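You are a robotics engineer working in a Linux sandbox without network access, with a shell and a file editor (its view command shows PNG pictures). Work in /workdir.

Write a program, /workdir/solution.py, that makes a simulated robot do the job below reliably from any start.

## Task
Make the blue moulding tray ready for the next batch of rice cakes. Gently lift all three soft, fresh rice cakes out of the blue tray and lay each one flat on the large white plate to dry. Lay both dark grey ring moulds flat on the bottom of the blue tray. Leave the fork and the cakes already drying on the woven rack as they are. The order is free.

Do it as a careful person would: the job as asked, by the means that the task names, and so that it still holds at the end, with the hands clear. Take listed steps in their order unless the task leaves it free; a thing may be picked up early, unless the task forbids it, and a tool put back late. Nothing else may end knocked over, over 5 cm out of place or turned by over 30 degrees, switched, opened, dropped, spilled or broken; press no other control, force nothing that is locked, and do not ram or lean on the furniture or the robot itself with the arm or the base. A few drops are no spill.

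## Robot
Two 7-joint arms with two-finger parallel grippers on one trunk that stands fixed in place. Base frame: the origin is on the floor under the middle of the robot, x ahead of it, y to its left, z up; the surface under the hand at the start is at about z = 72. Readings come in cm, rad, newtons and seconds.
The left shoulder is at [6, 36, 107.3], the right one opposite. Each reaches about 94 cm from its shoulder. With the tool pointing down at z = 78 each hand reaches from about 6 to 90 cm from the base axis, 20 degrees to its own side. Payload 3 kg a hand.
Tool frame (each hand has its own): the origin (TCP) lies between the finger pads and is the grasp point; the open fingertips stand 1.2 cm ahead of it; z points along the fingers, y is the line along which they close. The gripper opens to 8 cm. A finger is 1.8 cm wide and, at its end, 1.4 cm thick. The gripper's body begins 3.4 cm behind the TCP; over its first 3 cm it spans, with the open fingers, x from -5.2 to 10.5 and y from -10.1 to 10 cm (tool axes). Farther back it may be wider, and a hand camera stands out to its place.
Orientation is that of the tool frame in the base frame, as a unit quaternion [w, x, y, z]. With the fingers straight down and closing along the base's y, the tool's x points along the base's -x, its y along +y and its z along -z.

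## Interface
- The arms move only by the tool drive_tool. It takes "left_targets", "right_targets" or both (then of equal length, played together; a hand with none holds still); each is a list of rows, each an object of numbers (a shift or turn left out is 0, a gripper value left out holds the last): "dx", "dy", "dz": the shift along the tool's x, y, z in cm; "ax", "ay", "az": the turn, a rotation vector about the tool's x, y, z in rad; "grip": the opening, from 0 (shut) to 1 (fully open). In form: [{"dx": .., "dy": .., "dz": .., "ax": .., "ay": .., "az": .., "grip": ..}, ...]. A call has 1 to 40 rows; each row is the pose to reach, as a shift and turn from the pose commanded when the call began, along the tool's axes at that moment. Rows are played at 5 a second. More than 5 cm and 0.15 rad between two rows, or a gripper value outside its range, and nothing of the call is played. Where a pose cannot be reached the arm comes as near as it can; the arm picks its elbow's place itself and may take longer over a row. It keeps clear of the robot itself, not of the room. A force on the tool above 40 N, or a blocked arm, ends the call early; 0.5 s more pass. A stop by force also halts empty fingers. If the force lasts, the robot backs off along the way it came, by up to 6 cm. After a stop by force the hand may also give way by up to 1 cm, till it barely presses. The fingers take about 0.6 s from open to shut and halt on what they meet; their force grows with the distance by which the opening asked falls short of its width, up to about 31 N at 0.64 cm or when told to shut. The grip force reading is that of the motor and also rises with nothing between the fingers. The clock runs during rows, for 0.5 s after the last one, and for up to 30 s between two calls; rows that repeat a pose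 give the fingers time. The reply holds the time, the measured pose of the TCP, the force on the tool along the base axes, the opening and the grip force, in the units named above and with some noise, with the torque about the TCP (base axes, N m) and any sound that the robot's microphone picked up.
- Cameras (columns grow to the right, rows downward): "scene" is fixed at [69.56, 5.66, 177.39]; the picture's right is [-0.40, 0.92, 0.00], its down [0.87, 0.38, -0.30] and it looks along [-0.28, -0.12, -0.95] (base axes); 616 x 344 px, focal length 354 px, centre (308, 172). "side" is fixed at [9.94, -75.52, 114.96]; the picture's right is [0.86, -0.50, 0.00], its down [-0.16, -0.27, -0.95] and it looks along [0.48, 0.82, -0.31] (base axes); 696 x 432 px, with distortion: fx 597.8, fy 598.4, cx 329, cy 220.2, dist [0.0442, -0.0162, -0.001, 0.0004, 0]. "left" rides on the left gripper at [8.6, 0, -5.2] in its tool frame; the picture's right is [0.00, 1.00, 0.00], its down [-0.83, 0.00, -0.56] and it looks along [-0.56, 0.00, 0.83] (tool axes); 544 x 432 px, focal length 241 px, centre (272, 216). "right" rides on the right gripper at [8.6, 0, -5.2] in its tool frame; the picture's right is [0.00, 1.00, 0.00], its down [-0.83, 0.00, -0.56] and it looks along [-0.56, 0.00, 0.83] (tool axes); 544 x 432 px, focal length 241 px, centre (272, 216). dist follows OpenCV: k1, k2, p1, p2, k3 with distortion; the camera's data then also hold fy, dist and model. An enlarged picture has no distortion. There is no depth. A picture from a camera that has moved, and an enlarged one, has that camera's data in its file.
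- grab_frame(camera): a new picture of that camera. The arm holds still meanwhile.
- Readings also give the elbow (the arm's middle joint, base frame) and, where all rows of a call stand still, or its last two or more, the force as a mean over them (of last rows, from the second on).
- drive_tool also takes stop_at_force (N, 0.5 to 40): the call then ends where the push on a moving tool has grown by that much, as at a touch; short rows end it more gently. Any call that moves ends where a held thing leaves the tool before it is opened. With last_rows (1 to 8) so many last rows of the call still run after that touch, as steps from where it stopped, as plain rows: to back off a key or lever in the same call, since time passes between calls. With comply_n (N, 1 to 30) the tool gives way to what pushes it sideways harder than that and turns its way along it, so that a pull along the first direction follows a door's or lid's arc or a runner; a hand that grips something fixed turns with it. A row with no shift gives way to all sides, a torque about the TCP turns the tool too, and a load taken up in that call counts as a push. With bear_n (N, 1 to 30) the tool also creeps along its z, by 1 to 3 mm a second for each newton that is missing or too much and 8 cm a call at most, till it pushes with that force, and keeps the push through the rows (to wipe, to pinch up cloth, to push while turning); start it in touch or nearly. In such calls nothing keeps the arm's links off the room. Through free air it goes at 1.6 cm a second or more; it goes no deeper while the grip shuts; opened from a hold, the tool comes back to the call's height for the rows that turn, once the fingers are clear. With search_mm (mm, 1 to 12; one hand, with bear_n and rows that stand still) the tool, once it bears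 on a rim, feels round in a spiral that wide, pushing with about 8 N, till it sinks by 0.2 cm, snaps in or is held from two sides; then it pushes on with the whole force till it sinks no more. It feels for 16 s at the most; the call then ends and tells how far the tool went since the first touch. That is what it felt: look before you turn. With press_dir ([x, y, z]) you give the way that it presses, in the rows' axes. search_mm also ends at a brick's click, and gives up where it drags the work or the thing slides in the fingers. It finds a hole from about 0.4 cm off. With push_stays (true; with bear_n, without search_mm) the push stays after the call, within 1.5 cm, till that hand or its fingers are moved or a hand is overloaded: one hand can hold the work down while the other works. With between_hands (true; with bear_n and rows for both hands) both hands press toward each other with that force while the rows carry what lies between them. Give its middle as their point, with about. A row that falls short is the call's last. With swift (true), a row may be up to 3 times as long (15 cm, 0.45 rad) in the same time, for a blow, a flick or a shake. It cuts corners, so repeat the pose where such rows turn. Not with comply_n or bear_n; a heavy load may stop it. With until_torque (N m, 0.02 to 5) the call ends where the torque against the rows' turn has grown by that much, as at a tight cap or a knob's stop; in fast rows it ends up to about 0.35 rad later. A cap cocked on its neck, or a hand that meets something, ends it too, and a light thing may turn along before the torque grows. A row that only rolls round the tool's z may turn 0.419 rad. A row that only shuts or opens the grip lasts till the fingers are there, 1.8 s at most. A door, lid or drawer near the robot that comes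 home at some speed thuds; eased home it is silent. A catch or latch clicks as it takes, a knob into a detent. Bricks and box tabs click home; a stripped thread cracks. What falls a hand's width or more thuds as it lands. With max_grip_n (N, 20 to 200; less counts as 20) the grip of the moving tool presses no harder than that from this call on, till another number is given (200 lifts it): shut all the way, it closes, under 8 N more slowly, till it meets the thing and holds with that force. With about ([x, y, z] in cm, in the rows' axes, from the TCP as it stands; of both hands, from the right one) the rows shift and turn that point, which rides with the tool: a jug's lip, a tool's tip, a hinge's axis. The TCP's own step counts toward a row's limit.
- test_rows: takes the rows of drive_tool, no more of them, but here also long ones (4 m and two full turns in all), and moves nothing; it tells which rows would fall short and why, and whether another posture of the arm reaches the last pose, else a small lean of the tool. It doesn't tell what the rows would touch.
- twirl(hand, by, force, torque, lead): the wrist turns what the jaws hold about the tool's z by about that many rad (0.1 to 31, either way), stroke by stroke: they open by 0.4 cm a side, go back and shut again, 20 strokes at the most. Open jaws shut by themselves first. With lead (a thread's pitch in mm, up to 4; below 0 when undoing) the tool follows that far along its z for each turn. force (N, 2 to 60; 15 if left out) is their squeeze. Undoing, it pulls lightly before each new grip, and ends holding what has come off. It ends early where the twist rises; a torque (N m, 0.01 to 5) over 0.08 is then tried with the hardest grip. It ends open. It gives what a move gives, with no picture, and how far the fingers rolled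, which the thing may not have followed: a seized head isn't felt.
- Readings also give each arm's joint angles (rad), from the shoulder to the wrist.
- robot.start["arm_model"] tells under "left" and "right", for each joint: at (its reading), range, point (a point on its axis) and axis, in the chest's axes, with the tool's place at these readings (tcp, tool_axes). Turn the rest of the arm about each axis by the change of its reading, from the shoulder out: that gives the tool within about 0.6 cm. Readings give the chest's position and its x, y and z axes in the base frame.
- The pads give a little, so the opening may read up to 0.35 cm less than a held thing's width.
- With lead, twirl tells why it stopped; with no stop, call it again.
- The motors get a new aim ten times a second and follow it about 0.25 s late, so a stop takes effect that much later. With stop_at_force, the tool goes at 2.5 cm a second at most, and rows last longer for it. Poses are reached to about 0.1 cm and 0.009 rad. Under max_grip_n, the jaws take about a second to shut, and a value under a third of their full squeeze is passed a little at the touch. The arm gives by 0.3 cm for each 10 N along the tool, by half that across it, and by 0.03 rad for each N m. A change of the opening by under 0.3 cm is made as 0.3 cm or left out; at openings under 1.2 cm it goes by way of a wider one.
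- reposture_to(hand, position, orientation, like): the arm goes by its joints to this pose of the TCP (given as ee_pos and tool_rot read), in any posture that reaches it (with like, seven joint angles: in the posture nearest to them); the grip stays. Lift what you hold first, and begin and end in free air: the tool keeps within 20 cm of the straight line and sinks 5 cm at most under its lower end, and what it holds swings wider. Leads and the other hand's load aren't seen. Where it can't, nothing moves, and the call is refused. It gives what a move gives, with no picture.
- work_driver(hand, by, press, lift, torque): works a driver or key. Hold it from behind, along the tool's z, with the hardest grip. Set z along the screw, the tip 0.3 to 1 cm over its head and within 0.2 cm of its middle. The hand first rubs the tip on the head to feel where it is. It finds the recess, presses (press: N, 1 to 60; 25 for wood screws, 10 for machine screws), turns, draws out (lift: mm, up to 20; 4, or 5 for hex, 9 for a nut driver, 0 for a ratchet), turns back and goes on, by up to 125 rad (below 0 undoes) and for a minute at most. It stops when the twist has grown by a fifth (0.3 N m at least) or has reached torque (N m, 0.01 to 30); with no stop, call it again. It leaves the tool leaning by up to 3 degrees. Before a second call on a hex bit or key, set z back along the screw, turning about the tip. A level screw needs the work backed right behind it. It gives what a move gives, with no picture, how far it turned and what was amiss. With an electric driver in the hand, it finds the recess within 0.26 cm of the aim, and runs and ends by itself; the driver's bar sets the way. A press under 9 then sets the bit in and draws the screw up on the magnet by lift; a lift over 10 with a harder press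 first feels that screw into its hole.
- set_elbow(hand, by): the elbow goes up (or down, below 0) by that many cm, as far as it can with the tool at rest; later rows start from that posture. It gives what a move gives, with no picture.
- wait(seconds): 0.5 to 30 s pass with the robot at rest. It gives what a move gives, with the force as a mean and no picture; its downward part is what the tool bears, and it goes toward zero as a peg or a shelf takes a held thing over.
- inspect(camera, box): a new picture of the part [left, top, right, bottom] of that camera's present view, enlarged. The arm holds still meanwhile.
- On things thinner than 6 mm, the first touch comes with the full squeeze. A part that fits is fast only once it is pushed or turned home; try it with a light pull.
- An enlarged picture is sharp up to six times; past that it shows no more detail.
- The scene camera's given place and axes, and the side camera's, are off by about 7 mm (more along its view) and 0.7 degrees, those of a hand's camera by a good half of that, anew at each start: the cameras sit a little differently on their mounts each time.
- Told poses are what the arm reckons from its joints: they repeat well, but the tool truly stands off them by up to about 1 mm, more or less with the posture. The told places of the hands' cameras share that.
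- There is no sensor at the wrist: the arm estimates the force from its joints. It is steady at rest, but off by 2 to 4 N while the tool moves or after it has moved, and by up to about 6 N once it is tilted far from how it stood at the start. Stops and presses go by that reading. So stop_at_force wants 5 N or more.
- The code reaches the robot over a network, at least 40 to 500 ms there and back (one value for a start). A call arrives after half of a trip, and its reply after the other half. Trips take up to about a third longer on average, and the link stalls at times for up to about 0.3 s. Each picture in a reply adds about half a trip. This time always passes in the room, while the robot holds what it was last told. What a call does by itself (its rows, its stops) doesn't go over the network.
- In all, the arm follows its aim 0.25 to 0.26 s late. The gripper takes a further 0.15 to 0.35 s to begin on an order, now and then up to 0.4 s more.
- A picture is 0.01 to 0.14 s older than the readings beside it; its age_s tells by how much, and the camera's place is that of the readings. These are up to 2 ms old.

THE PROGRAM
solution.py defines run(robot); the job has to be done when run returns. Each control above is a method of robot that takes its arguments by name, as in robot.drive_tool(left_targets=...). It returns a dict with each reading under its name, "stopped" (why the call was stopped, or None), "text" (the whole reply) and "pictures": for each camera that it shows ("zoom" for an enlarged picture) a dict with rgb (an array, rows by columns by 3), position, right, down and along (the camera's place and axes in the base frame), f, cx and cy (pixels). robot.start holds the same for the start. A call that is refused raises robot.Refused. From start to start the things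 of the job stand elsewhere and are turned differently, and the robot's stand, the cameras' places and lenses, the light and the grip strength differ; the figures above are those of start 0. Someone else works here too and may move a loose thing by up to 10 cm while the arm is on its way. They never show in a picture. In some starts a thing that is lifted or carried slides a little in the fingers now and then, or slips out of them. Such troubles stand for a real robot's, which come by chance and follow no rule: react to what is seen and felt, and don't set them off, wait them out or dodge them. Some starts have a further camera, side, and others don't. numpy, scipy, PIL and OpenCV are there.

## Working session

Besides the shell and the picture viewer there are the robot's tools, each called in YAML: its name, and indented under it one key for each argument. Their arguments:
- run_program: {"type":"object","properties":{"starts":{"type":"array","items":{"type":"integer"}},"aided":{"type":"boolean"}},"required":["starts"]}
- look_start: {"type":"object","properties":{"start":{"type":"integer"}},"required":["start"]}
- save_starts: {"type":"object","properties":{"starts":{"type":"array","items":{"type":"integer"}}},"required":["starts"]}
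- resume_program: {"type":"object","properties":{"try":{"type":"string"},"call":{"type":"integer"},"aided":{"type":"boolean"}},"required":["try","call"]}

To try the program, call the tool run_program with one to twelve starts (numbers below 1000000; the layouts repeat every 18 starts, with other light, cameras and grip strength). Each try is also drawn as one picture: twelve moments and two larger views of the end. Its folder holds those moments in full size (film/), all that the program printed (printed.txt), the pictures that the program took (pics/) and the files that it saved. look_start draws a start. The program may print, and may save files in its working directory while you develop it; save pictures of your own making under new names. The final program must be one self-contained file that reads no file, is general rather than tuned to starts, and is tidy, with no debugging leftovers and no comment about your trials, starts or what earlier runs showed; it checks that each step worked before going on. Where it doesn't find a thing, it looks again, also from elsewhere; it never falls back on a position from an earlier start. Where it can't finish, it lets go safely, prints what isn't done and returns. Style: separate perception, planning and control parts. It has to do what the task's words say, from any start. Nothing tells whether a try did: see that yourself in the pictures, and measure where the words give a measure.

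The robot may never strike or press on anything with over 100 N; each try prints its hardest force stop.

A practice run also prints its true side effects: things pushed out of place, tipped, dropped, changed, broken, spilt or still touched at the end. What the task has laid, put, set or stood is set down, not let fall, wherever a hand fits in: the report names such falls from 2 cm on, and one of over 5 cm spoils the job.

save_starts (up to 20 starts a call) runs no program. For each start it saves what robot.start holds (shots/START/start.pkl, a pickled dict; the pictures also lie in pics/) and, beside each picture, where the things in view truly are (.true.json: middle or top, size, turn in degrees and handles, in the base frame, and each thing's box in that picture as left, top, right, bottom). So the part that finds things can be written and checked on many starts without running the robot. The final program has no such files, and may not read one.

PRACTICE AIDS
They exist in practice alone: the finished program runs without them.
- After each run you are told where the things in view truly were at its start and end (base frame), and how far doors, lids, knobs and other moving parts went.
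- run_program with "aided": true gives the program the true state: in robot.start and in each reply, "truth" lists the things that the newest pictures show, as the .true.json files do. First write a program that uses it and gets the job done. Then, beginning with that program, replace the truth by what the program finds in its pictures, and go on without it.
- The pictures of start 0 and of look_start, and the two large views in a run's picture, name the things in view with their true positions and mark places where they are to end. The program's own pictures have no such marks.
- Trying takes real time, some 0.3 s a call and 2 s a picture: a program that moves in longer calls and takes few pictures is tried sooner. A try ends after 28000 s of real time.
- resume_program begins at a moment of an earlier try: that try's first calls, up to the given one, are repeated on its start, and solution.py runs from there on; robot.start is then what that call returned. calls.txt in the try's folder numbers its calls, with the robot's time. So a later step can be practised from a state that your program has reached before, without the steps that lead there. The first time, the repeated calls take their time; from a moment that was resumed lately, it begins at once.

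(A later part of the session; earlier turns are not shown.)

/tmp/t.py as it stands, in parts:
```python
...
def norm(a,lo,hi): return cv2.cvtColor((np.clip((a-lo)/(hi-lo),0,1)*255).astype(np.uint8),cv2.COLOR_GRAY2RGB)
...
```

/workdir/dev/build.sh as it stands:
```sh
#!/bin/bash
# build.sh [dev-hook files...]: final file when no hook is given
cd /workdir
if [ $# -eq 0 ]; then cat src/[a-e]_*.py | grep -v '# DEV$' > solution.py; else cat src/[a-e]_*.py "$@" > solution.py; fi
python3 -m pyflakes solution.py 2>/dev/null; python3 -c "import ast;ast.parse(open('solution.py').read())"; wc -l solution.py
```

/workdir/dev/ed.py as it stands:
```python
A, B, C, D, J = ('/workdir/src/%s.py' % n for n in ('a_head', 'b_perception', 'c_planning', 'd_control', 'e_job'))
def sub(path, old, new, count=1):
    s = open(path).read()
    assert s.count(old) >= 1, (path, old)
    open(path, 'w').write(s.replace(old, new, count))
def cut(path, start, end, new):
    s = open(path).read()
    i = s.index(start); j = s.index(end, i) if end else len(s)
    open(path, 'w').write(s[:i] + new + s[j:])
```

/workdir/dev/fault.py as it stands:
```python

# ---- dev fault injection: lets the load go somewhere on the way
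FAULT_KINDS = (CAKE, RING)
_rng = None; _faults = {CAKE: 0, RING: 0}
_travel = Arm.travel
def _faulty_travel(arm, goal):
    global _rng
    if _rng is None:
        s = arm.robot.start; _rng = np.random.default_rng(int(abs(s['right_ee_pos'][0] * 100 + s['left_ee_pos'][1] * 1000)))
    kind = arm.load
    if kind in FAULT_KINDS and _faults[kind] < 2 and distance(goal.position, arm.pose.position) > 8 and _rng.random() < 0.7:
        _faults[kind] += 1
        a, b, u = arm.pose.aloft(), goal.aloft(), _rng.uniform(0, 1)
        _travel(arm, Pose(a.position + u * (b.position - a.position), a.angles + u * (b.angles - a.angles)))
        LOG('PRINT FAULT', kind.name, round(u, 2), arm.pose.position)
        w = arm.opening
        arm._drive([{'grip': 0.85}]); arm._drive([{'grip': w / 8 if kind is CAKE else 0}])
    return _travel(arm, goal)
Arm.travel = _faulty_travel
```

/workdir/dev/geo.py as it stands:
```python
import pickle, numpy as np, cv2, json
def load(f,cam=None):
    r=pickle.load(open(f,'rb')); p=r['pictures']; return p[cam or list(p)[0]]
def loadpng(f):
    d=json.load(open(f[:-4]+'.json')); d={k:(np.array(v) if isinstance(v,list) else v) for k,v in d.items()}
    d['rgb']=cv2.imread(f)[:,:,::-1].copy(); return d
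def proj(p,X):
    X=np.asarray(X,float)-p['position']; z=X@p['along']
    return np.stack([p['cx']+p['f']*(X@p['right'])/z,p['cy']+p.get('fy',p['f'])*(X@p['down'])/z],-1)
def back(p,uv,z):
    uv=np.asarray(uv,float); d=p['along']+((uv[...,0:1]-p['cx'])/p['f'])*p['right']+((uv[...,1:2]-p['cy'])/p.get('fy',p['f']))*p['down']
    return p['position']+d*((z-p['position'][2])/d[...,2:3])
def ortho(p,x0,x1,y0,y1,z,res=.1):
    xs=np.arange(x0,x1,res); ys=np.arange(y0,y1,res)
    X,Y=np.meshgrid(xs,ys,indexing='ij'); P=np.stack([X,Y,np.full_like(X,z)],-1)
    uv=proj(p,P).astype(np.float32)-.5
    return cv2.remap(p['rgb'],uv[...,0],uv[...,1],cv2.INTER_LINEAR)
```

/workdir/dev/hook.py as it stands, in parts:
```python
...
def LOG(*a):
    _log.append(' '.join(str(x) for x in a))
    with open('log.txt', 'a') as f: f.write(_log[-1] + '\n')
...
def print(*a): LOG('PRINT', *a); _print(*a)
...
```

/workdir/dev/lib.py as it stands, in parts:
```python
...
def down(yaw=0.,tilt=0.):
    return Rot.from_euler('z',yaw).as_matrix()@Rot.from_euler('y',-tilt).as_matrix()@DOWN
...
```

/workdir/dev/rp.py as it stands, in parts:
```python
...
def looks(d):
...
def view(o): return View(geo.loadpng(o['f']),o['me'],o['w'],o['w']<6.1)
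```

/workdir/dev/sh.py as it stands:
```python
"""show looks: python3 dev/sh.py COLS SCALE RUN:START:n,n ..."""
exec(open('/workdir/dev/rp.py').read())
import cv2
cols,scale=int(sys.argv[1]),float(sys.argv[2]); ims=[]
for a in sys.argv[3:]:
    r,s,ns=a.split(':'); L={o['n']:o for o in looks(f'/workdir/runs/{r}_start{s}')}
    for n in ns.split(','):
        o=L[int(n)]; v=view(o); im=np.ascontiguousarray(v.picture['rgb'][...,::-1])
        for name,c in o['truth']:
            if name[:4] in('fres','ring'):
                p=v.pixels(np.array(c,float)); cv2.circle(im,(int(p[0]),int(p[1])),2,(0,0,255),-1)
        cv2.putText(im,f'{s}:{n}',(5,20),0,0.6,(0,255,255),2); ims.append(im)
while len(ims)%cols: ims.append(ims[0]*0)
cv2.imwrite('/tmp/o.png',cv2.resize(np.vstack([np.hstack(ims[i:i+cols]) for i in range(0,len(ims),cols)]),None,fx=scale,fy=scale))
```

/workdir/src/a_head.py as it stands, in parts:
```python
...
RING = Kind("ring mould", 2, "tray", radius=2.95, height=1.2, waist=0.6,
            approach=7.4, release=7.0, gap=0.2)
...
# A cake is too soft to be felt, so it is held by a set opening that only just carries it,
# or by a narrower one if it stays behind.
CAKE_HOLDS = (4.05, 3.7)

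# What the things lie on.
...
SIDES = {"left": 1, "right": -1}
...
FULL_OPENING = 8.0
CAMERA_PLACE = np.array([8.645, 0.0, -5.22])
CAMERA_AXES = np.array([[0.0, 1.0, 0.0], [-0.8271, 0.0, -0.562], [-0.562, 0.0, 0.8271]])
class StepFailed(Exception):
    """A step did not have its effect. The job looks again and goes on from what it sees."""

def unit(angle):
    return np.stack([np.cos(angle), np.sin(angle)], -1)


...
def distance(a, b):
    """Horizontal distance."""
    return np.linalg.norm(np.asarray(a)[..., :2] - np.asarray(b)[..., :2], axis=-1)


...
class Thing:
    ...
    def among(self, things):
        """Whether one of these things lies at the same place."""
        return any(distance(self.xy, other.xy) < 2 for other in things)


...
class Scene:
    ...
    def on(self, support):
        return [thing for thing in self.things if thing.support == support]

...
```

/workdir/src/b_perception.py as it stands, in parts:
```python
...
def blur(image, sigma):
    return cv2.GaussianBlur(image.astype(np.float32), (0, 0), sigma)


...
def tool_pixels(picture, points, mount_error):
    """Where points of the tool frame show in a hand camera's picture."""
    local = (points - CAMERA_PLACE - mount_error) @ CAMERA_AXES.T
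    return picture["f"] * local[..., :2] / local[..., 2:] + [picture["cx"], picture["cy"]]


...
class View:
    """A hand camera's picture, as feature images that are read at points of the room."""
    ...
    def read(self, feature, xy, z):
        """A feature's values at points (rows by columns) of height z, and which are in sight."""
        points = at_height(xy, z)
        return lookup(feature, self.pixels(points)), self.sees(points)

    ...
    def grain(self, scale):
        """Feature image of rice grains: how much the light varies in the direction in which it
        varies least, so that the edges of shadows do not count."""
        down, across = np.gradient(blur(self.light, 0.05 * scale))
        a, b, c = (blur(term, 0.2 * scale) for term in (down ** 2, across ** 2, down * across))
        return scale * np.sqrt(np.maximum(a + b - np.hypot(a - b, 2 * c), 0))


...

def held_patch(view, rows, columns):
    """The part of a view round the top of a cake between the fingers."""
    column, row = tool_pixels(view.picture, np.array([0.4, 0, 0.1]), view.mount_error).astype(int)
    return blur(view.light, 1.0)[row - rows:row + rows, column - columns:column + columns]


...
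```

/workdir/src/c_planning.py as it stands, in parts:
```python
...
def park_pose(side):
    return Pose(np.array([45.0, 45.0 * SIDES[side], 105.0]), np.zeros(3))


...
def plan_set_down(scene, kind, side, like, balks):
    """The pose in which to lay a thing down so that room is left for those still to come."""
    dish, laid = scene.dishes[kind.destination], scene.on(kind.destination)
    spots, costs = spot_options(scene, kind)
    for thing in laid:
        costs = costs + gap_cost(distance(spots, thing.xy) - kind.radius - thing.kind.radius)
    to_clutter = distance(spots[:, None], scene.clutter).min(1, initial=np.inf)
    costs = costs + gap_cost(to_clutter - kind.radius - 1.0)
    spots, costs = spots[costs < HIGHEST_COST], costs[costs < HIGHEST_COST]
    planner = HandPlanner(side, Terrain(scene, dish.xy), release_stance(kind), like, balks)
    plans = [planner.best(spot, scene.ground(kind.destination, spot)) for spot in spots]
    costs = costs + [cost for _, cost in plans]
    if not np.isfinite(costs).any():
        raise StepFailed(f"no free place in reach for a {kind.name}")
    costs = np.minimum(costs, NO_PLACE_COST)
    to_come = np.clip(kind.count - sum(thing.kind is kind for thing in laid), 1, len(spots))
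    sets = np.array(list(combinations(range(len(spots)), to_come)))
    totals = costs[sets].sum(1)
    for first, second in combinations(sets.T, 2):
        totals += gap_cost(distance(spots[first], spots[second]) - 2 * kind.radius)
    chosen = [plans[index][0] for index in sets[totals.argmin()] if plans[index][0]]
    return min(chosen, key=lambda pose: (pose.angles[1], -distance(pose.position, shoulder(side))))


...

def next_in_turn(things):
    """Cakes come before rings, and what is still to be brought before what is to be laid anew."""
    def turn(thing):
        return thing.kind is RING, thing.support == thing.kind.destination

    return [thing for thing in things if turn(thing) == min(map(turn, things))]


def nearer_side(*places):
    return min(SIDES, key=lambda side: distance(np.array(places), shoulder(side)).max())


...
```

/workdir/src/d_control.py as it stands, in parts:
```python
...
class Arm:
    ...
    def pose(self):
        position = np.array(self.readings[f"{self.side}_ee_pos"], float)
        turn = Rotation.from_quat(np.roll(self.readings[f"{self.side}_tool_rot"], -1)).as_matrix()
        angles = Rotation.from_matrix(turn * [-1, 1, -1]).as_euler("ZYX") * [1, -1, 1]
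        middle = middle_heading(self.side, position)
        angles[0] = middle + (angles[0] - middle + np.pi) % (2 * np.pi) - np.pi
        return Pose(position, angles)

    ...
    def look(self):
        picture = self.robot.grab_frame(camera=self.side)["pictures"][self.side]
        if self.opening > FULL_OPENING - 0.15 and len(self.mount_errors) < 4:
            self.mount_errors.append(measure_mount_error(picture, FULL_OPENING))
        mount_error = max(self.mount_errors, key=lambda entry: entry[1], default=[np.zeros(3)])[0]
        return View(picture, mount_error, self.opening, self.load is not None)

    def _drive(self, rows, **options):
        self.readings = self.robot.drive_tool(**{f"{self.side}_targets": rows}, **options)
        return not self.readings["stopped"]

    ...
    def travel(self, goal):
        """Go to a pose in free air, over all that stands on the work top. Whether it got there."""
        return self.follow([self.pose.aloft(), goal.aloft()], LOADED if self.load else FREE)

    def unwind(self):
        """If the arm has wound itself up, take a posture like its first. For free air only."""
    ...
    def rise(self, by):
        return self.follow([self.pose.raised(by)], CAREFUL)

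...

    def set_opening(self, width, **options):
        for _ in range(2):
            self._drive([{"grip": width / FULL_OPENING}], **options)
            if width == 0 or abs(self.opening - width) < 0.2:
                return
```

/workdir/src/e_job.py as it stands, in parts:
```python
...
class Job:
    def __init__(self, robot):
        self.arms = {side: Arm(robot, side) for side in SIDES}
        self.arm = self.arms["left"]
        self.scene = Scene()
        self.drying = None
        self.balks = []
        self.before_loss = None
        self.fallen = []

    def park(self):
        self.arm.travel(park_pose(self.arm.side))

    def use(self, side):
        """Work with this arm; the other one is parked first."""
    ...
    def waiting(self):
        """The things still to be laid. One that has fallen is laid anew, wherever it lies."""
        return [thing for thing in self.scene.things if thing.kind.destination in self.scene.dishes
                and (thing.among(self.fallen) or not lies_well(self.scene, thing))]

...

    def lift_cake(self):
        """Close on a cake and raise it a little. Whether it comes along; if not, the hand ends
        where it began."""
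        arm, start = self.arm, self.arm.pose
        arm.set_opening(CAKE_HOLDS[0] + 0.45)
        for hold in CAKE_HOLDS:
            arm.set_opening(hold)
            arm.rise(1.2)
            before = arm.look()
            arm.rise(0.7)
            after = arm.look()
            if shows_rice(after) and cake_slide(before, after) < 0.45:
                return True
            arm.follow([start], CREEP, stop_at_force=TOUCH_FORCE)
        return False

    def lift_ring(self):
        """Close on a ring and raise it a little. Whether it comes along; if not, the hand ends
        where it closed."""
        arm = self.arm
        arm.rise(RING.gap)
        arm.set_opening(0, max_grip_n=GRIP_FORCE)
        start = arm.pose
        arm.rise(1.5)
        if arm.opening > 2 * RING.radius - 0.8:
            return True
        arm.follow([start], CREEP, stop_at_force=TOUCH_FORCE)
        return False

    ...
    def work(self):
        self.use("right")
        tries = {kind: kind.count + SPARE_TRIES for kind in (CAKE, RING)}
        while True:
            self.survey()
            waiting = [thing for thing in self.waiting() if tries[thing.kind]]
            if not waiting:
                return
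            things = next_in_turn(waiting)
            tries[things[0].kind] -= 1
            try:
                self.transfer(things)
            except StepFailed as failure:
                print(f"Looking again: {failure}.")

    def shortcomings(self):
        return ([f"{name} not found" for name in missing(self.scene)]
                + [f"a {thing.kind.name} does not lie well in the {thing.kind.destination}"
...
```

```bash
cd /workdir && grep -E " t [0-9.]+ [lr] |reposture" runs/019_start61/log.txt | sed -E 's/ F \[.*\] w [0-9.]+ [-0-9.]+//' | awk '$1>=236 && $1<=280 || /reposture/' | cut -c1-170
```

```text
237 t 717.4 r 14  [44.97, -45.09, 104.93] [-0.    0.    0.01] J [ 0.83 -0.77 -0.96  2.53 -0.65  1.2   0.3 ]  
238 t 721.0 l 13  [67.48, 14.01, 105.24] [-0.   -0.19 -0.  ] J [ 0.99  0.64 -0.91  1.42  0.52  1.52  0.05]  
240 t 728.4 l 9  [53.56, -5.08, 103.51] [ 0.01 -0.45  0.01] J [ 1.19  0.66 -0.8   1.37  0.63  1.72  0.38]  
242 t 742.5 l 16  [45.06, 45.02, 104.9] [-0.01 -0.01 -0.  ] J [ 0.86 -0.77 -0.98  2.52 -0.67  1.22  0.31]  
243 t 746.6 r 16  [54.41, -1.18, 80.64] [ 0.6  -0.31 -0.  ] J [ 2.86 -1.19 -1.99  1.68 -1.02  1.4   0.59]  
245 t 748.7 r 1  [54.42, -1.22, 80.63] [ 0.6  -0.31 -0.  ] J [ 2.86 -1.19 -1.99  1.69 -1.02  1.39  0.58]  
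246 t 750.3 r 4  [54.49, -1.14, 80.81] [ 0.6  -0.29 -0.  ] J [ 2.85 -1.19 -1.98  1.69 -1.03  1.39  0.59]  
247 t 754.3 r 16 {'stop_at_force': 10} [54.48, -1.12, 74.63] [ 0.6 -0.3 -0. ] J [ 2.86 -1.36 -1.98  1.64 -1.18  1.4   0.62]  
248 t 757.6 r 16 {'stop_at_force': 5} [54.5, -1.15, 73.47] [ 0.6 -0.3 -0. ] J [ 2.86 -1.4  -1.98  1.62 -1.21  1.4   0.62] stopped in row 13 (right hand): the force on the
249 t 759.3 r 4  [54.5, -1.14, 73.62] [ 0.6 -0.3 -0. ] J [ 2.86 -1.4  -1.98  1.62 -1.21  1.4   0.62]  
250 t 761.7 r 1 {'max_grip_n': 20} [54.49, -1.13, 73.62] [ 0.6 -0.3  0. ] J [ 2.86 -1.4  -1.98  1.62 -1.21  1.4   0.62]  
251 t 763.9 r 7  [54.54, -1.2, 75.13] [ 0.6 -0.3 -0. ] J [ 2.85 -1.37 -1.96  1.64 -1.2   1.42  0.62]  
252 t 769.2 r 22  [43.45, -1.69, 80.84] [ 2.15 -0.3  -0.  ] J [ 2.71 -1.19 -1.82  2.2  -1.53  1.42 -0.44]  
253 t 770.4 r 1  [43.44, -1.67, 80.84] [ 2.16 -0.3  -0.  ] J [ 2.71 -1.19 -1.82  2.2  -1.53  1.42 -0.45]  
254 t 773.6 r 1  [43.44, -1.67, 80.84] [ 2.16 -0.3  -0.  ] J [ 2.71 -1.19 -1.82  2.2  -1.53  1.42 -0.45]  
255 t 776.3 r 9  [39.65, -1.85, 80.76] [ 2.69 -0.3  -0.01] J [ 2.63 -1.16 -1.81  2.38 -1.68  1.31 -0.82]  
257 t 779.3 r 9  [39.71, -1.89, 83.26] [ 2.69 -0.3  -0.  ] J [ 2.6  -1.15 -1.74  2.39 -1.64  1.34 -0.85]  
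258 t 780.9 r 4  [39.7, -1.89, 83.25] [ 2.69 -0.3  -0.  ] J [ 2.6  -1.15 -1.74  2.39 -1.64  1.34 -0.85]  
259 t 782.6 r 1  [39.7, -1.89, 83.25] [ 2.69 -0.3  -0.  ] J [ 2.6  -1.15 -1.74  2.39 -1.64  1.34 -0.85]  
260 t 787.8 r 22  [41.23, -4.67, 102.79] [ 0.18 -0.35 -0.  ] J [ 2.37 -0.92 -1.44  2.1  -0.63  1.51  1.08]  
261 t 789.1 r 3  [41.44, -4.99, 104.11] [ 0.01 -0.35 -0.  ] J [ 2.31 -0.9  -1.41  2.12 -0.57  1.47  1.21]  
PRINT 263 reposture 794.0 [41.5, -4.98, 104.16] J [ 0.33 -0.03  0.31  2.15  0.22  1.32  0.55] None
264 t 796.6 r 9  [63.0, -2.93, 105.8] [ 0.01 -0.11 -0.  ] J [ 0.23  0.43  0.34  1.52 -0.09  1.31  0.57]  
266 t 800.4 r 7  [70.1, -14.04, 105.97] [-0.   -0.1   0.01] J [ 0.11  0.49  0.27  1.41 -0.09  1.34  0.38]  
268 t 806.0 r 12  [41.3, 7.07, 104.05] [-0.   -0.35 -0.  ] J [0.35 0.21 0.48 1.88 0.16 1.31 0.78]  
270 t 812.2 r 10  [41.32, -17.06, 104.1] [ 0.   -0.35  0.  ] J [ 0.14 -0.22  0.27  2.35  0.2   1.34  0.32]  
272 t 818.1 r 7  [31.59, -4.9, 103.51] [ 0.   -0.45  0.  ] J [ 0.29 -0.22  0.43  2.36  0.38  1.36  0.55]  
274 t 826.1 r 14  [44.78, -45.14, 105.12] [-0. -0. -0.] J [-0.14 -0.43 -0.09  2.57 -0.04  1.01 -0.19]  
275 t 829.8 l 13  [67.47, 14.11, 105.47] [ 0.   -0.19 -0.  ] J [ 2.73 -0.7  -2.1   1.42 -0.49  1.51  0.63]  
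PRINT 277 reposture 835.2 [67.42, 14.12, 105.49] J [0.3  0.45 0.03 1.45 0.05 1.42 0.32] None
278 t 842.4 l 9  [53.43, -4.99, 103.57] [-0.   -0.45 -0.  ] J [0.49 0.52 0.17 1.41 0.18 1.58 0.62]  
280 t 856.6 l 16  [44.98, 45.0, 105.02] [-0.   -0.01 -0.  ] J [ 0.04 -0.44 -0.25  2.56 -0.13  1.01 -0.13]  
```

```bash
cd /workdir && cat > dev/ev_held.py <<'E'
exec(open('/workdir/dev/rp.py').read())
import pickle
out=[]
for d in sorted(glob.glob('runs/01[01269]_start*')+glob.glob('runs/02*_start*')):
    try: L=looks(d)
    except Exception as e: continue
    for o in L:
        if o['w']<4.5 and o['w']>3 and o['z']>83 and o['truth'] is not None and any(l.startswith('grain') for l in o['nxt']):
            v=view(o); tcp=v.position-(CAMERA_AXES@(CAMERA_PLACE+v.mount_error))@v.axes
            if tcp[2]<79: continue
            held=any(n=='fresh' and c[2]>tcp[2]-3 for n,c in o['truth'])
            column,row=tool_pixels(v.picture,np.array([0.4,0,0.1]),v.mount_error).astype(int)
            out.append((d[5:],o['n'],held,v.picture['rgb'][row-70:row+70,column-80:column+80].copy(),v.picture['f']))
pickle.dump(out,open('/tmp/held.pkl','wb')); print(len(out),sum(o[2] for o in out))
ims=[o for o in out if not o[2]][:16]+[o for o in out if o[2]][::7][:16]
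ims=[o[3][...,::-1] for o in ims]
while len(ims)%8: ims.append(ims[0]*0)
cv2.imwrite('/tmp/o.png',np.vstack([np.hstack(ims[i:i+8]) for i in range(0,len(ims),8)]))
E
python3 dev/ev_held.py
```

```text
110 92
```

View /tmp/o.png

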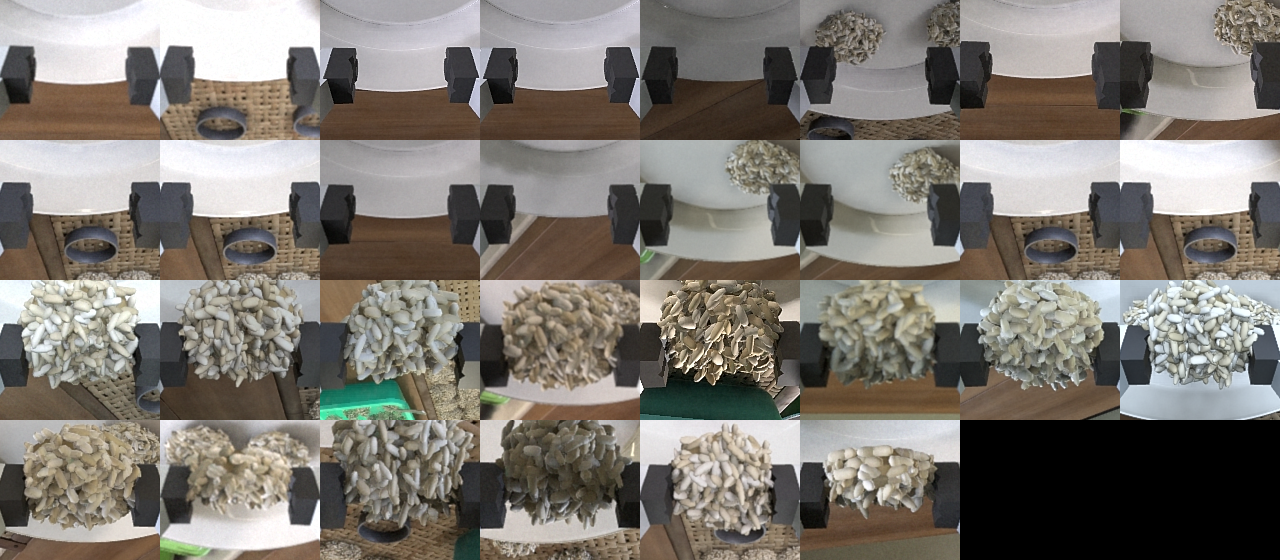

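```bash
cd /workdir && cat > /tmp/v2.py <<'E'
exec(open('/workdir/dev/rp.py').read())
import pickle
out=pickle.load(open('/tmp/held.pkl','rb'))
class V: pass
for sc in (24,):
  for pct in (10,25,50):
   for rows in ((50,90),(45,80)):
    R=[]
    for d,n,held,rgb,f in out:
        v=V(); v.light=np.log(blur(rgb.mean(2),0.6)+12)
        g=View.grain(v,sc)[rows[0]:rows[1],50:110]; R.append((held,np.percentile(g,pct)))
    a=np.array(R); print(sc,pct,rows,'empty',np.sort(a[a[:,0]==0,1])[-4:].round(3).tolist(),'held',np.sort(a[a[:,0]==1,1])[:5].round(3).tolist())
E
python3 /tmp/v2.py
```

```text
24 10 (50, 90) empty [0.07599999755620956, 0.07599999755620956, 0.08799999952316284, 0.10599999874830246] held [0.7059999704360962, 0.7429999709129333, 0.7570000290870667, 0.8019999861717224, 0.8299999833106995]
24 10 (45, 80) empty [0.0729999989271164, 0.07599999755620956, 0.09000000357627869, 0.10400000214576721] held [0.6899999976158142, 0.7139999866485596, 0.7149999737739563, 0.7900000214576721, 0.7929999828338623]
24 25 (50, 90) empty [0.10000000149011612, 0.11800000071525574, 0.12099999934434891, 0.1420000046491623] held [0.8629999756813049, 0.8880000114440918, 0.9190000295639038, 0.9229999780654907, 0.9580000042915344]
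24 25 (45, 80) empty [0.0949999988079071, 0.10700000077486038, 0.11699999868869781, 0.12600000202655792] held [0.8100000023841858, 0.824999988079071, 0.847000002861023, 0.8930000066757202, 0.9079999923706055]
24 50 (50, 90) empty [0.2879999876022339, 0.35499998927116394, 0.41600000858306885, 0.43799999356269836] held [1.0260000228881836, 1.0299999713897705, 1.0779999494552612, 1.0889999866485596, 1.1130000352859497]
24 50 (45, 80) empty [0.16099999845027924, 0.1979999989271164, 0.19900000095367432, 0.2029999941587448] held [0.9860000014305115, 1.0019999742507935, 1.0119999647140503, 1.0299999713897705, 1.0479999780654907]
```

```bash
cd /workdir && cat > /tmp/e1.py <<'E'
exec(open('/workdir/dev/ed.py').read())
cut(B,'def held_patch(',None,'''def held_patch(view, feature, rows, columns):
    """The part of a feature image round the top of a cake between the fingers."""
    column, row = tool_pixels(view.picture, np.array([0.4, 0, 0.1]), view.mount_error).astype(int)
    return feature[row - rows:row + rows, column - columns:column + columns]


def shows_rice(view):
    """Whether grains of rice fill the space between the fingers."""
    grain = view.grain(view.picture["f"] / np.linalg.norm(CAMERA_PLACE))
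    LOG("grain", round(float(np.percentile(held_patch(view, grain, 20, 30), 25)), 2))  # DEV
    return np.percentile(held_patch(view, grain, 20, 30), 25) > 0.3


def cake_slide(before, after):
    """How far the pattern of grains between the fingers has slid from one view to the next."""
    likeness = cv2.matchTemplate(held_patch(after, blur(after.light, 1.0), 50, 45),
                                 held_patch(before, blur(before.light, 1.0), 20, 30),
                                 cv2.TM_CCOEFF_NORMED)
    shift = np.unravel_index(likeness.argmax(), likeness.shape) - np.array(likeness.shape) // 2
    pixels_per_cm = before.picture["f"] * CAMERA_PLACE[0] / (CAMERA_PLACE @ CAMERA_PLACE)
    LOG("NCC", round(float(likeness.max()), 2), shift)  # DEV
    return np.linalg.norm(shift) / pixels_per_cm


''')
sub(C,'np.array([45.0, 45.0 * SIDES[side], 105.0])','np.array([60.0, 45.0 * SIDES[side], 105.0])')
sub(A,'''def unit(angle):''','''class NoRoom(StepFailed):
    """There is no place to lay a thing down."""


def unit(angle):''')
sub(C,'raise StepFailed(f"no free place','raise NoRoom(f"no free place')
cut(C,'def next_in_turn(','def nearer_side(','''def next_in_turn(things, to_lay_anew):
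    """Cakes come before rings. Of these, first come those that must be laid anew, then those
    still to be brought, and last those that only seem to lie badly."""
    def turn(thing):
        return (thing.kind is RING, not thing.among(to_lay_anew),
                thing.support == thing.kind.destination)

    return [thing for thing in things if turn(thing) == min(map(turn, things))]


''')
sub(J,'self.fallen','self.to_lay_anew',99)
sub(J,'''        self.arm.travel(park_pose(self.arm.side))
''','''        self.arm.travel(park_pose(self.arm.side))
        self.arm.unwind()
''')
sub(J,'''            self.to_lay_anew += [thing for thing in self.scene.things if not thing.among(self.before_loss)]
''','''            self.to_lay_anew += [thing for thing in self.scene.things
                                 if not thing.among(self.before_loss)]
''')
sub(J,'''"""The things still to be laid. One that has fallen is laid anew, wherever it lies."""''','''"""The things still to be laid, with those that have fallen or leave others no room."""''')
sub(J,'''            things = next_in_turn(waiting)
            tries[things[0].kind] -= 1
''','''            things = next_in_turn(waiting, self.to_lay_anew)
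            kind = things[0].kind
            tries[kind] -= 1
''')
sub(J,'''                print(f"Looking again: {failure}.")
''','''                print(f"Looking again: {failure}.")
                if isinstance(failure, NoRoom):
                    self.to_lay_anew += self.scene.on(kind.destination)
''')
E
python3 /tmp/e1.py; dev/build.sh dev/hook.py dev/fault.py; python3 dev/tr.py 019 58 60 200 | cut -c1-160
```

```text
1306 solution.py
61 LOOK fr[61.5, 1.5, 74.3]
61 grain 0.0863
61 NCC 0.91 [-2  0]
62 PRINT FAULT rice cake 0.44 [68.11  0.06 80.78]
66 LOOK fr[69.5, -0.3, 74.3]
66 grain 0.041
66    plate_stays (np.True_
66  observe plate [( rice , plate , [69.22 -0.23] , 0.88)] 585
69 down [77.07, -1.76, 74.5] [1.81 0.   0.  ] F [1.1, 0.1, 0.5] w 3.92 0.1 J [ 0.43  1.32  0.05 
74  observe plate [( rice , plate , [69.55 -0.68] , 0.77)] 585
74 PRINT Looking again: the rice cake is not where it was laid.
78 scene ric/tr[38.4 -3.43]1.0 ric/tr[44.41 -5.45]1.0 ric/pl[69.34 -0.58]0.83
80  observe tray [( rice , tray , [38.31 -3.3 ] , 0.98), ( rice , tray , [44.48 -5.41] , 0.96)] 528
84 down [38.31, -3.23, 73.55] [-1.05  0.01  0.  ] F [0.4, -0.3, 2.5] w 6.4 0.2 J [ 0.95  0.52 - STOP
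89 LOOK fr[38.3, -3.3, 74.0]
91 LOOK fr[38.3, -3.3, 74.7]
91 grain 0.0751
91 NCC 0.94 [-1  0]
93 LOOK fr[76.9, -1.6, 79.9]
93 grain 0.0637
93    plate_stays (np.True_
93  observe plate [( rice , plate , [68.97 -0.55] , 0.83)] 528
96 down [76.85, -1.6, 74.5] [-1.35 -0.    0.  ] F [0.0, -0.2, -0.2] w 4.04 0.1 J [ 0.56  1.31 - 
101 LOOK fr[76.8, -1.6, 73.4]
101  observe plate [( rice , plate , [76.72 -1.59] , 0.94), ( rice , plate , [68.9 -0.55] , 0.75)] 528
105 scene ric/tr[44.76 -5.29]1.0 ric/pl[69.32 -0.69]0.92 ric/pl[77.03 -1.54]0.9
108  observe tray [( rice , tray , [44.66 -5.04] , 1.0)] 545
112 down [44.59, -4.95, 73.61] [ 2.55 -0.09  0.  ] F [-0.8, 0.0, 2.7] w 6.4 0.0 J [ 0.57  0.56  STOP
119 grain 0.0455
119 NCC 0.88 [-14   1]
120 down [44.61, -4.97, 73.93] [ 2.55 -0.09  0.  ] F [0.2, 1.5, 1.7] w 4.04 0.3 J [ 0.56  0.56  STOP
123 LOOK fr[44.5, -5.1, 73.6]
125 grain 0.031
125 NCC 0.3 [-29  -6]
126 down [44.63, -4.92, 74.05] [ 2.55 -0.09  0.  ] F [0.0, 0.8, 1.3] w 3.55 0.0 J [ 0.56  0.55  STOP
130 PRINT Looking again: the rice cake did not come up with the hand.
135 scene ric/tr[44.46 -5.15]1.0 ric/pl[76.96 -1.58]0.96 ric/pl[69.3 -0.79]0.94
137  observe tray [( rice , tray , [44.42 -4.9 ] , 0.98)] 528
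141 down [44.47, -4.93, 73.55] [0.6 0.  0. ] F [1.2, -0.7, 0.6] w 6.4 0.2 J [ 0.61  0.56  0.05  STOP
147 LOOK fr[44.4, -4.8, 74.4]
147 grain 0.1346
147 NCC 0.92 [-2  0]
149 LOOK fr[74.9, -8.5, 79.7]
149 grain 0.1081
149    plate_stays (np.True_
149  observe plate [] 528
152 down [74.98, -8.57, 74.57] [ 1.05  0.   -0.  ] F [0.4, 0.7, -0.5] w 3.92 0.1 J [ 0.28  1.07 
157 LOOK fr[74.9, -8.5, 73.4]
157  observe plate [( rice , plate , [77. -1.38] , 1.0), ( rice , plate , [75.04 -8.58] , 0.96)] 528
161 scene ric/pl[77.08 -1.7 ]0.96 ric/pl[75.1 -8.83]0.85 ric/pl[69.22 -0.81]0.77
163  observe plate [( rice , plate , [77.09 -1.8 ] , 0.98), ( rice , plate , [69.21 -0.55] , 0.92), ( rice , plate , [75.29 -8.47] , 0.88)] 573
167 down [69.22, -0.52, 75.31] [-0.59  0.   -0.  ] F [-2.2, -1.6, 4.8] w 6.38 0.1 J [ 0.57  0.9 
171 LOOK fr[69.4, -0.5, 75.1]
173 LOOK fr[69.4, -0.5, 75.8]
173 grain 0.1121
173 NCC 0.95 [-1  0]
175 LOOK fr[80.9, -6.3, 79.4]
175 grain 0.124
175    plate_stays (np.True_
175  observe plate [( rice , plate , [76.96 -1.37] , 0.94), ( rice , plate , [75.11 -8.43] , 0.9)] 573
178 down [80.74, -6.43, 74.66] [-0.3  0.1 -0. ] F [0.5, 1.1, 1.0] w 3.89 0.3 J [ 0.42  1.34 -0. 
183 LOOK fr[81.0, -6.3, 73.6]
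183  observe plate [( rice , plate , [81.09 -6.51] , 1.0), ( rice , plate , [76.89 -1.38] , 0.96), ( rice , plate , [74.99 -8.45] , 0.85)] 573
187 scene ric/pl[77.04 -1.78]0.9 ric/pl[81.23 -6.7 ]0.88 ric/pl[75.51 -8.71]0.75
190  observe rack [( ring , rack , [77.69 17.93] , 0.96)] 571
194 down [77.69, 17.89, 73.25] [ 0. -0.  0.] F [-0.2, -1.3, 2.2] w 7.4 0.0 J [ 0.25  1.09 -0.   STOP
198 PRINT FAULT ring mould 0.34 [66.41 10.88 80.89]
```

View /workdir/start0/pics/000_side.png

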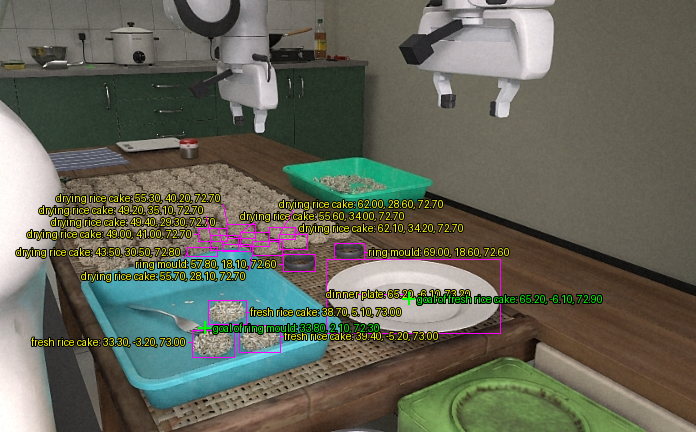

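```bash
cd /workdir && grep -E "^(10[6-9]|11[0-9]|12[0-9]|13[0-9]|14[0-7]) " runs/019_start58/log.txt | sed -E "s/ J \[.*\]//; s/\('(dinne|ring |blue |fork)'[^)]*\),? ?//g" | cut -c1-190; python3 dev/sh.py 3 0.9 019:58:108,117,119,123,125,145
```

```text
106 t 221.3 r 21  [44.29, -5.27, 83.41] [ 2.26 -0.13  0.01] F [-1.5, 0.6, 0.8] w 8.0 0.0  
107 t 222.7 r 4  [44.77, -5.34, 80.87] [ 2.55 -0.1  -0.01] F [-0.5, 0.6, 1.3] w 8.0 0.0  
108 LOOK right [('fresh', [76.8, -1.6, 73.4]), ('fresh', [44.7, -5.0, 73.0]), ('fresh', [69.5, -0.3, 74.3]), ('steel', [43.3, -33.1, 66.6]), ('plain', [43.6, -33.8, 63.9])]
109 t 224.2 r 1  [44.76, -5.33, 80.87] [ 2.55 -0.1  -0.01] F [-0.4, 0.6, 1.3] w 6.4 0.1  
110 t 225.5 r 4  [44.63, -5.02, 80.78] [ 2.55 -0.1  -0.  ] F [0.9, -0.6, -0.5] w 6.4 0.0  
111 t 229.1 r 15 {'stop_at_force': 10} [44.54, -4.98, 74.81] [ 2.55 -0.1   0.  ] F [-0.1, -0.1, 2.2] w 6.4 0.1  
112 t 232.5 r 16 {'stop_at_force': 5} [44.59, -4.95, 73.61] [ 2.55 -0.09  0.  ] F [-0.8, 0.0, 2.7] w 6.4 0.0 stopped in row 14 (right hand): the force on the tool changed by as much as was a
113 t 233.9 r 1  [44.59, -4.95, 73.61] [ 2.55 -0.09  0.  ] F [-0.5, 0.4, 1.1] w 4.5 0.1  
114 t 234.8 r 1  [44.57, -5.04, 73.6] [ 2.55 -0.09  0.  ] F [0.0, 0.4, 0.3] w 3.83 0.9  
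115 t 236.1 r 1  [44.6, -4.95, 73.59] [ 2.55 -0.09 -0.  ] F [-0.5, 0.1, -0.3] w 3.83 0.1  
116 t 238.4 r 6  [44.6, -5.02, 74.81] [ 2.55 -0.09  0.  ] F [1.1, -0.1, -2.4] w 4.04 0.0  
117 LOOK right [('fresh', [76.8, -1.6, 73.4]), ('fresh', [44.6, -5.1, 73.0]), ('fresh', [69.5, -0.3, 74.3]), ('steel', [43.3, -33.1, 66.6]), ('plain', [43.6, -33.8, 63.9])]
118 t 240.2 r 5  [44.58, -4.97, 75.47] [ 2.55 -0.09  0.  ] F [-0.4, -1.2, -1.9] w 4.04 0.1  
119 LOOK right [('fresh', [76.8, -1.6, 73.4]), ('fresh', [44.6, -5.1, 73.0]), ('fresh', [69.5, -0.3, 74.3]), ('steel', [43.3, -33.1, 66.6]), ('plain', [43.6, -33.8, 63.9])]
120 t 243.8 r 16 {'stop_at_force': 5} [44.61, -4.97, 73.93] [ 2.55 -0.09  0.  ] F [0.2, 1.5, 1.7] w 4.04 0.3 stopped in row 15 (right hand): the force on the tool changed by as much as was a
121 t 244.8 r 1  [44.6, -4.97, 73.95] [ 2.55 -0.09  0.  ] F [0.2, 1.5, 1.3] w 3.55 0.5  
122 t 246.6 r 6  [44.58, -4.99, 75.12] [ 2.55 -0.09  0.  ] F [0.8, -0.2, -1.2] w 3.54 0.0  
123 LOOK right [('fresh', [76.8, -1.6, 73.4]), ('fresh', [44.5, -5.1, 73.6]), ('fresh', [69.5, -0.3, 74.3]), ('steel', [43.3, -33.1, 66.6]), ('plain', [43.6, -33.8, 63.9])]
124 t 248.3 r 5  [44.59, -4.98, 75.78] [ 2.55 -0.09  0.  ] F [-0.4, -0.6, -1.0] w 3.54 0.0  
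125 LOOK right [('fresh', [76.8, -1.6, 73.4]), ('fresh', [44.4, -4.9, 72.9]), ('fresh', [69.5, -0.3, 74.3]), ('steel', [43.3, -33.1, 66.6]), ('plain', [43.6, -33.8, 63.9])]
126 t 252.3 r 18 {'stop_at_force': 5} [44.63, -4.92, 74.05] [ 2.55 -0.09  0.  ] F [0.0, 0.8, 1.3] w 3.55 0.0 stopped in row 16 (right hand): the force on the tool changed by as much as was a
127 t 253.5 r 1  [44.6, -4.97, 74.05] [ 2.55 -0.09  0.  ] F [1.4, 0.6, 0.1] w 5.25 0.0  
128 t 255.9 r 9  [44.6, -4.97, 76.55] [ 2.55 -0.09  0.  ] F [0.9, -0.5, -1.7] w 5.25 0.1  
129 t 257.7 r 6  [44.55, -4.99, 80.77] [ 2.55 -0.09  0.  ] F [1.3, -0.4, -0.4] w 5.25 0.1  
130 t 258.9 r 1  [44.55, -4.98, 80.77] [ 2.55 -0.09  0.  ] F [1.3, -0.4, -0.5] w 8.0 0.1  
131 t 263.7 r 21  [41.79, -4.95, 101.52] [ 0.29 -0.32 -0.  ] F [1.8, -0.7, -2.4] w 8.0 0.1  
132 t 265.1 r 4  [41.29, -4.98, 104.09] [-0.   -0.35 -0.  ] F [0.1, -0.5, -1.4] w 8.0 0.2  
133 LOOK right [('fresh', [76.8, -1.6, 73.4]), ('fresh', [44.4, -4.8, 72.9]), ('fresh', [69.5, -0.3, 74.3]), ]
134 t 267.6 r 9  [63.05, -2.96, 105.96] [ 0.  -0.1  0. ] F [1.0, -1.5, -1.2] w 8.0 0.1  
135 LOOK right [('fresh', [76.8, -1.6, 73.4]), ('fresh', [44.4, -4.8, 72.9]), ('fresh', [69.5, -0.3, 74.3]), ]
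136 t 272.1 r 11  [44.56, -5.23, 80.73] [ 0.6 -0.  -0. ] F [1.1, 0.1, 0.9] w 8.0 0.0  
137 LOOK right [('fresh', [76.8, -1.6, 73.4]), ('fresh', [44.4, -4.8, 72.9]), ('fresh', [69.5, -0.3, 74.3]), ('steel', [43.3, -33.1, 66.6]), ('plain', [43.6, -33.8, 63.9])]
138 t 273.3 r 1  [44.57, -5.23, 80.75] [ 0.6 -0.  -0. ] F [1.2, 0.0, 0.9] w 6.4 0.0  
139 t 274.7 r 4  [44.43, -4.85, 80.76] [ 0.6 -0.  -0. ] F [-0.6, -0.5, -1.8] w 6.4 0.1  
140 t 278.3 r 15 {'stop_at_force': 10} [44.42, -4.89, 74.75] [ 0.6 -0.  -0. ] F [0.1, 0.3, 2.0] w 6.4 0.0  
141 t 281.5 r 16 {'stop_at_force': 5} [44.47, -4.93, 73.55] [0.6 0.  0. ] F [1.2, -0.7, 0.6] w 6.4 0.2 stopped in row 13 (right hand): the force on the tool changed by as much as was asked; 
142 t 282.9 r 1  [44.46, -4.92, 73.55] [0.6 0.  0. ] F [1.7, 0.0, 0.4] w 4.51 0.3  
143 t 284.6 r 1  [44.46, -4.93, 73.55] [0.6 0.  0. ] F [2.0, -0.3, 0.3] w 3.92 0.6  
144 t 286.3 r 6  [44.44, -4.87, 74.74] [0.6 0.  0. ] F [-0.1, 0.9, -2.2] w 3.92 0.1  
145 LOOK right [('fresh', [76.8, -1.6, 73.4]), ('fresh', [44.4, -4.8, 73.8]), ('fresh', [69.5, -0.3, 74.3]), ('steel', [43.3, -33.1, 66.6]), ('plain', [43.6, -33.8, 63.9])]
146 t 288.1 r 5  [44.42, -4.89, 75.42] [0.6 0.  0. ] F [-0.7, 0.0, -1.1] w 3.92 0.2  
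147 LOOK right [('fresh', [76.8, -1.6, 73.4]), ('fresh', [44.4, -4.8, 74.4]), ('fresh', [69.5, -0.3, 74.3]), ('steel', [43.3, -33.1, 66.6]), ('plain', [43.6, -33.8, 63.9])]
```

View /tmp/o.png

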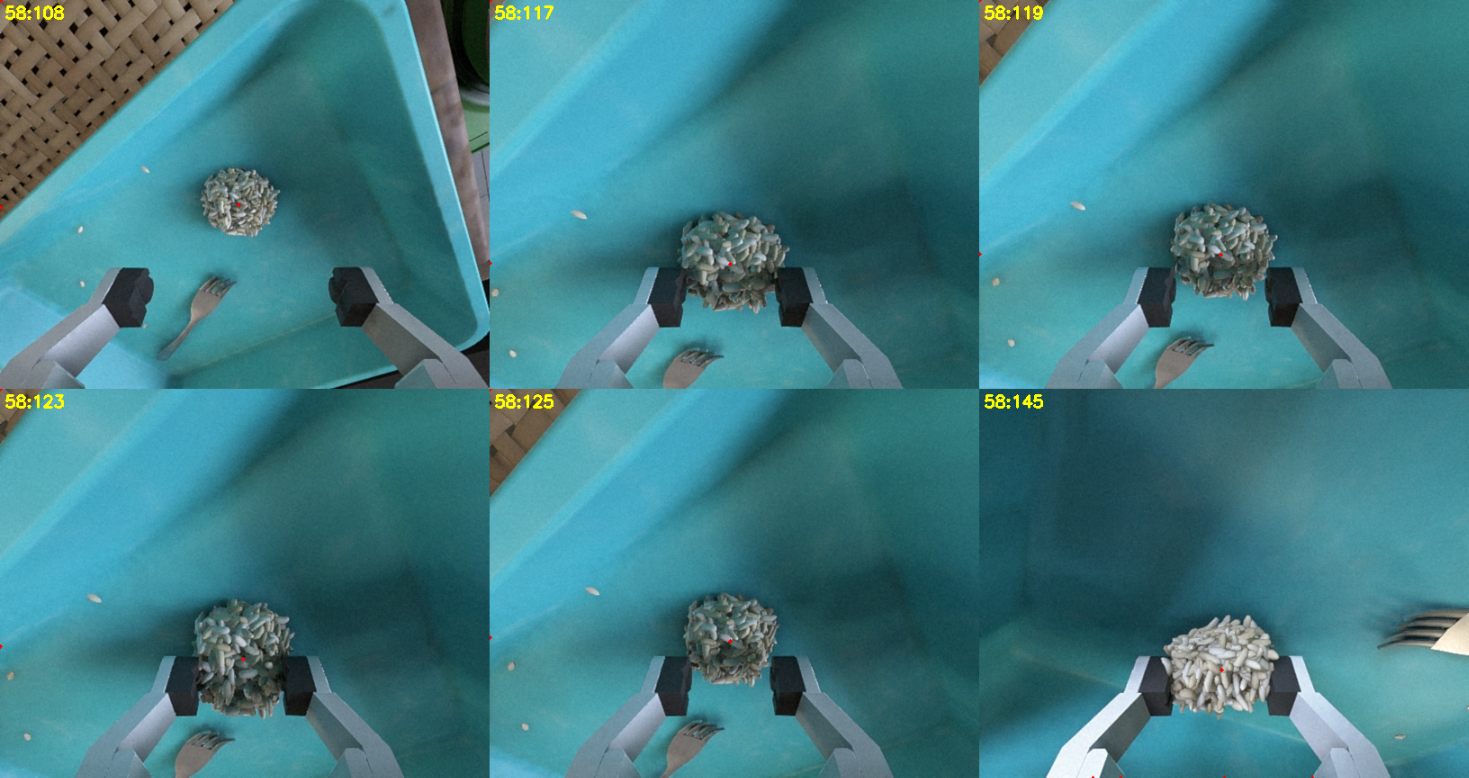

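```bash
cd /workdir && python3 - <<'E'
import glob,re,numpy as np
for f in sorted(glob.glob('runs/01[01269]_start*/log.txt')):
    L=open(f).read().split('\n'); out=[]
    W=[(i,int(m.group(1)),float(m.group(2)),float(m.group(3)),float(m.group(4))) for i,l in enumerate(L) if (m:=re.search(r'^\d+ t (?:[\d.]+) [lr] (\d+) .* w ([\d.]+) ([-\d.]+)',l)) and (m:=re.search(r'^\d+ t [\d.]+ [lr] (\d+) .* w ([\d.]+) ([-\d.]+)()',l)) and False] 
    R=[]
    for i,l in enumerate(L):
        m=re.search(r'^\d+ t ([\d.]+) [lr] (\d+) .* w ([\d.]+) ([-\d.]+)',l)
        if m: R.append((i,float(m.group(1)),int(m.group(2)),float(m.group(3))))
    for k in range(1,len(R)-4):
        if R[k][2]==1 and 6.1<R[k-1][3]<6.7 and R[k][3]<5:
            seq=[];j=k
            while R[j][2]==1: seq.append(R[j][3]); j+=1
            ncc=next(l for l in L[R[k][0]:] if l.startswith('NCC'))
            s=int(re.findall(r'-?\d+',ncc[ncc.index('['):])[0])
            out.append('%s>%s(%d)'%('>'.join(map(str,seq)),R[j][3],s))
    print(f[5:16],*out)
E
```

```text
010_start36 4.12>4.12(-3) 4.12>4.12(-2) 4.12>4.12(-2)
010_start37 4.1>4.1(-3) 4.1>4.1(-2) 4.1>4.1(-1) 4.1>4.1(-3)
010_start38 4.12>4.09(-3) 4.12>4.09(-1) 4.09>4.09(-3)
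010_start39 4.12>4.1(-2) 4.12>4.12(-1) 4.12>4.1(-3)
010_start40 4.05>4.05(-15) 4.06>4.05(-2) 4.06>4.06(-1) 4.06>4.06(-3)
010_start41 4.1>4.1(-3) 4.1>4.1(-1)
011_start42 4.6>4.06>4.02(-2) 4.33>4.33>4.06>4.06(-1) 4.56>3.98>3.98(-2)
011_start43 4.32>4.51>4.13>4.13(-1) 4.34>4.53>3.86>3.86>4.06(-1) 4.58>4.1>4.1(-4)
011_start44 4.6>4.12>4.12(-2) 4.51>3.92>4.01(-2) 4.6>4.12>4.12(-2)
011_start45 4.23>4.54>3.95>3.95(-2) 4.31>4.31>4.12>4.12(-1) 4.31>4.51>4.03>4.0(-3)
011_start46 4.6>4.03>4.03(-2) 4.33>4.52>3.91>3.91(-1) 4.6>3.91>4.03(-2)
011_start47 4.59>4.02>4.02(-2) 4.53>4.14>4.14(-1) 4.32>4.62>4.11>4.11(-4)
011_start59 4.52>4.01>4.01(-2) 4.61>4.01>4.01(-1) 4.61>4.01>4.01(-3)
012_start48 4.64>3.95>3.91(-2) 4.52>4.14>4.14(-1) 4.67>4.07>4.07(-3)
012_start49 4.51>4.12>4.12(-16) 4.61>4.09>4.09(-2) 4.58>4.12>4.12(-3) 4.5>4.1>4.1(-3)
012_start50 4.6>4.0>4.0(-2) 4.32>4.52>4.04>4.0(-2) 4.52>4.0>4.0(-3)
012_start51 4.6>4.03>4.03(-2) 4.6>4.03>4.03(-1) 4.6>4.0>4.0(-3)
012_start52 4.32>4.53>4.05>4.02(-2) 4.5>4.02>4.02(-1) 4.62>4.02>4.02(-3)
012_start53 4.53>4.14>4.14(-1) 4.32>4.53>4.08>4.08(-1) 4.59>4.11>4.11(-2)
016_start54 4.61>4.03>4.03(-2) 4.32>4.32>4.13>4.13(-1) 4.61>4.0>4.0(-2) 4.61>4.0>4.0(-2) 4.61>3.9>4.03(-1)
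016_start55 4.63>4.06>4.08(-1) 4.56>4.08>4.08(-1) 4.56>4.13>4.13(-1) 4.51>4.13>4.13(-2) 4.61>4.1>4.1(-1)
016_start56 4.33>4.52>3.95>3.95(-2) 4.33>4.52>3.95>3.91(-1) 4.6>3.91>4.07(-12) 4.6>4.1>4.07(-21) 4.6>4.1>4.1(-2)
016_start57 4.61>4.03>4.03(-2) 4.61>4.1>4.1(-1) 4.32>4.64>3.96>3.96(-1) 4.61>4.1>4.1(-12) 4.61>4.14>4.14(-3) 4.5>4.1>4.1(-23) 4.61>4.1>4.1(-14) 4.61>4.1>4.1(-12) 4.61>4.1>4.1(-11)
016_start58 4.32>4.51>3.94>3.93(-2) 4.51>3.93>3.92(-1) 4.6>4.12>4.12(-5) 4.6>4.11>4.09(-10) 4.6>4.14>4.14(-4)
016_start60 4.32>4.58>4.13>4.13(-1) 4.51>4.13>4.13(-1) 4.61>4.13>4.13(-2) 4.61>4.1>4.1(-3) 4.37>4.06>4.06(-15) 4.58>4.15>4.06(-3) 4.56>4.06>4.06(-1)
019_start49 4.5>4.03>4.03(-1) 4.5>4.02>4.03(-2) 4.28>4.58>4.0>4.0(-2) 4.51>4.04>4.04(-2) 4.5>4.0>4.0(0)
019_start58 4.5>3.92>3.9(-2) 4.51>3.92>3.92(-2) 4.5>3.83>4.04>4.04(-1) 4.5>3.83>3.83>4.04(-14) 4.51>3.92>3.92(-2) 4.49>3.92>3.89(-1)
019_start61 4.52>3.93>3.93(-2) 4.49>3.89>3.89(-1)
```

```bash
cd /workdir && cat > /tmp/e1.py <<'E'
exec(open('/workdir/dev/ed.py').read())
sub(A,'''# or by a narrower one if it stays behind.
CAKE_HOLDS = (4.05, 3.7)
''','''# and by narrower ones in later attempts.
CAKE_HOLDS = (4.05, 3.9, 3.6)
''')
cut(J,'    def lift_cake(self','    def lift_ring(','''    def lift_cake(self):
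        """Close on a cake and raise it a little. Whether it comes along."""
        arm = self.arm
        attempts = sum(distance(balk.position, arm.pose.position) < 2 for balk in self.balks)
        hold = CAKE_HOLDS[min(attempts, len(CAKE_HOLDS) - 1)]
        arm.set_opening(hold + 0.45)
        arm.set_opening(hold)
        arm.rise(1.2)
        before = arm.look()
        arm.rise(0.7)
        after = arm.look()
        return shows_rice(after) and cake_slide(before, after) < 0.35

''')
sub(J,'''        """Close on a ring and raise it a little. Whether it comes along; if not, the hand ends
        where it closed."""''','''        """Close on a ring and raise it a little. Whether it is held across; if not, whatever
        the fingers have is lowered again."""''')
cut(D,'    def set_opening(',None,'''    def set_opening(self, width, **options):
        """Open or close the fingers; the order is repeated if they fall short of it."""
        way = np.sign(width - self.opening)
        for _ in range(2):
            self._drive([{"grip": width / FULL_OPENING}], **options)
            if width == 0 or way * (width - self.opening) < 0.2:
                return


''')
E
python3 /tmp/e1.py; dev/build.sh dev/hook.py dev/fault.py
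```

```text
1305 solution.py
```

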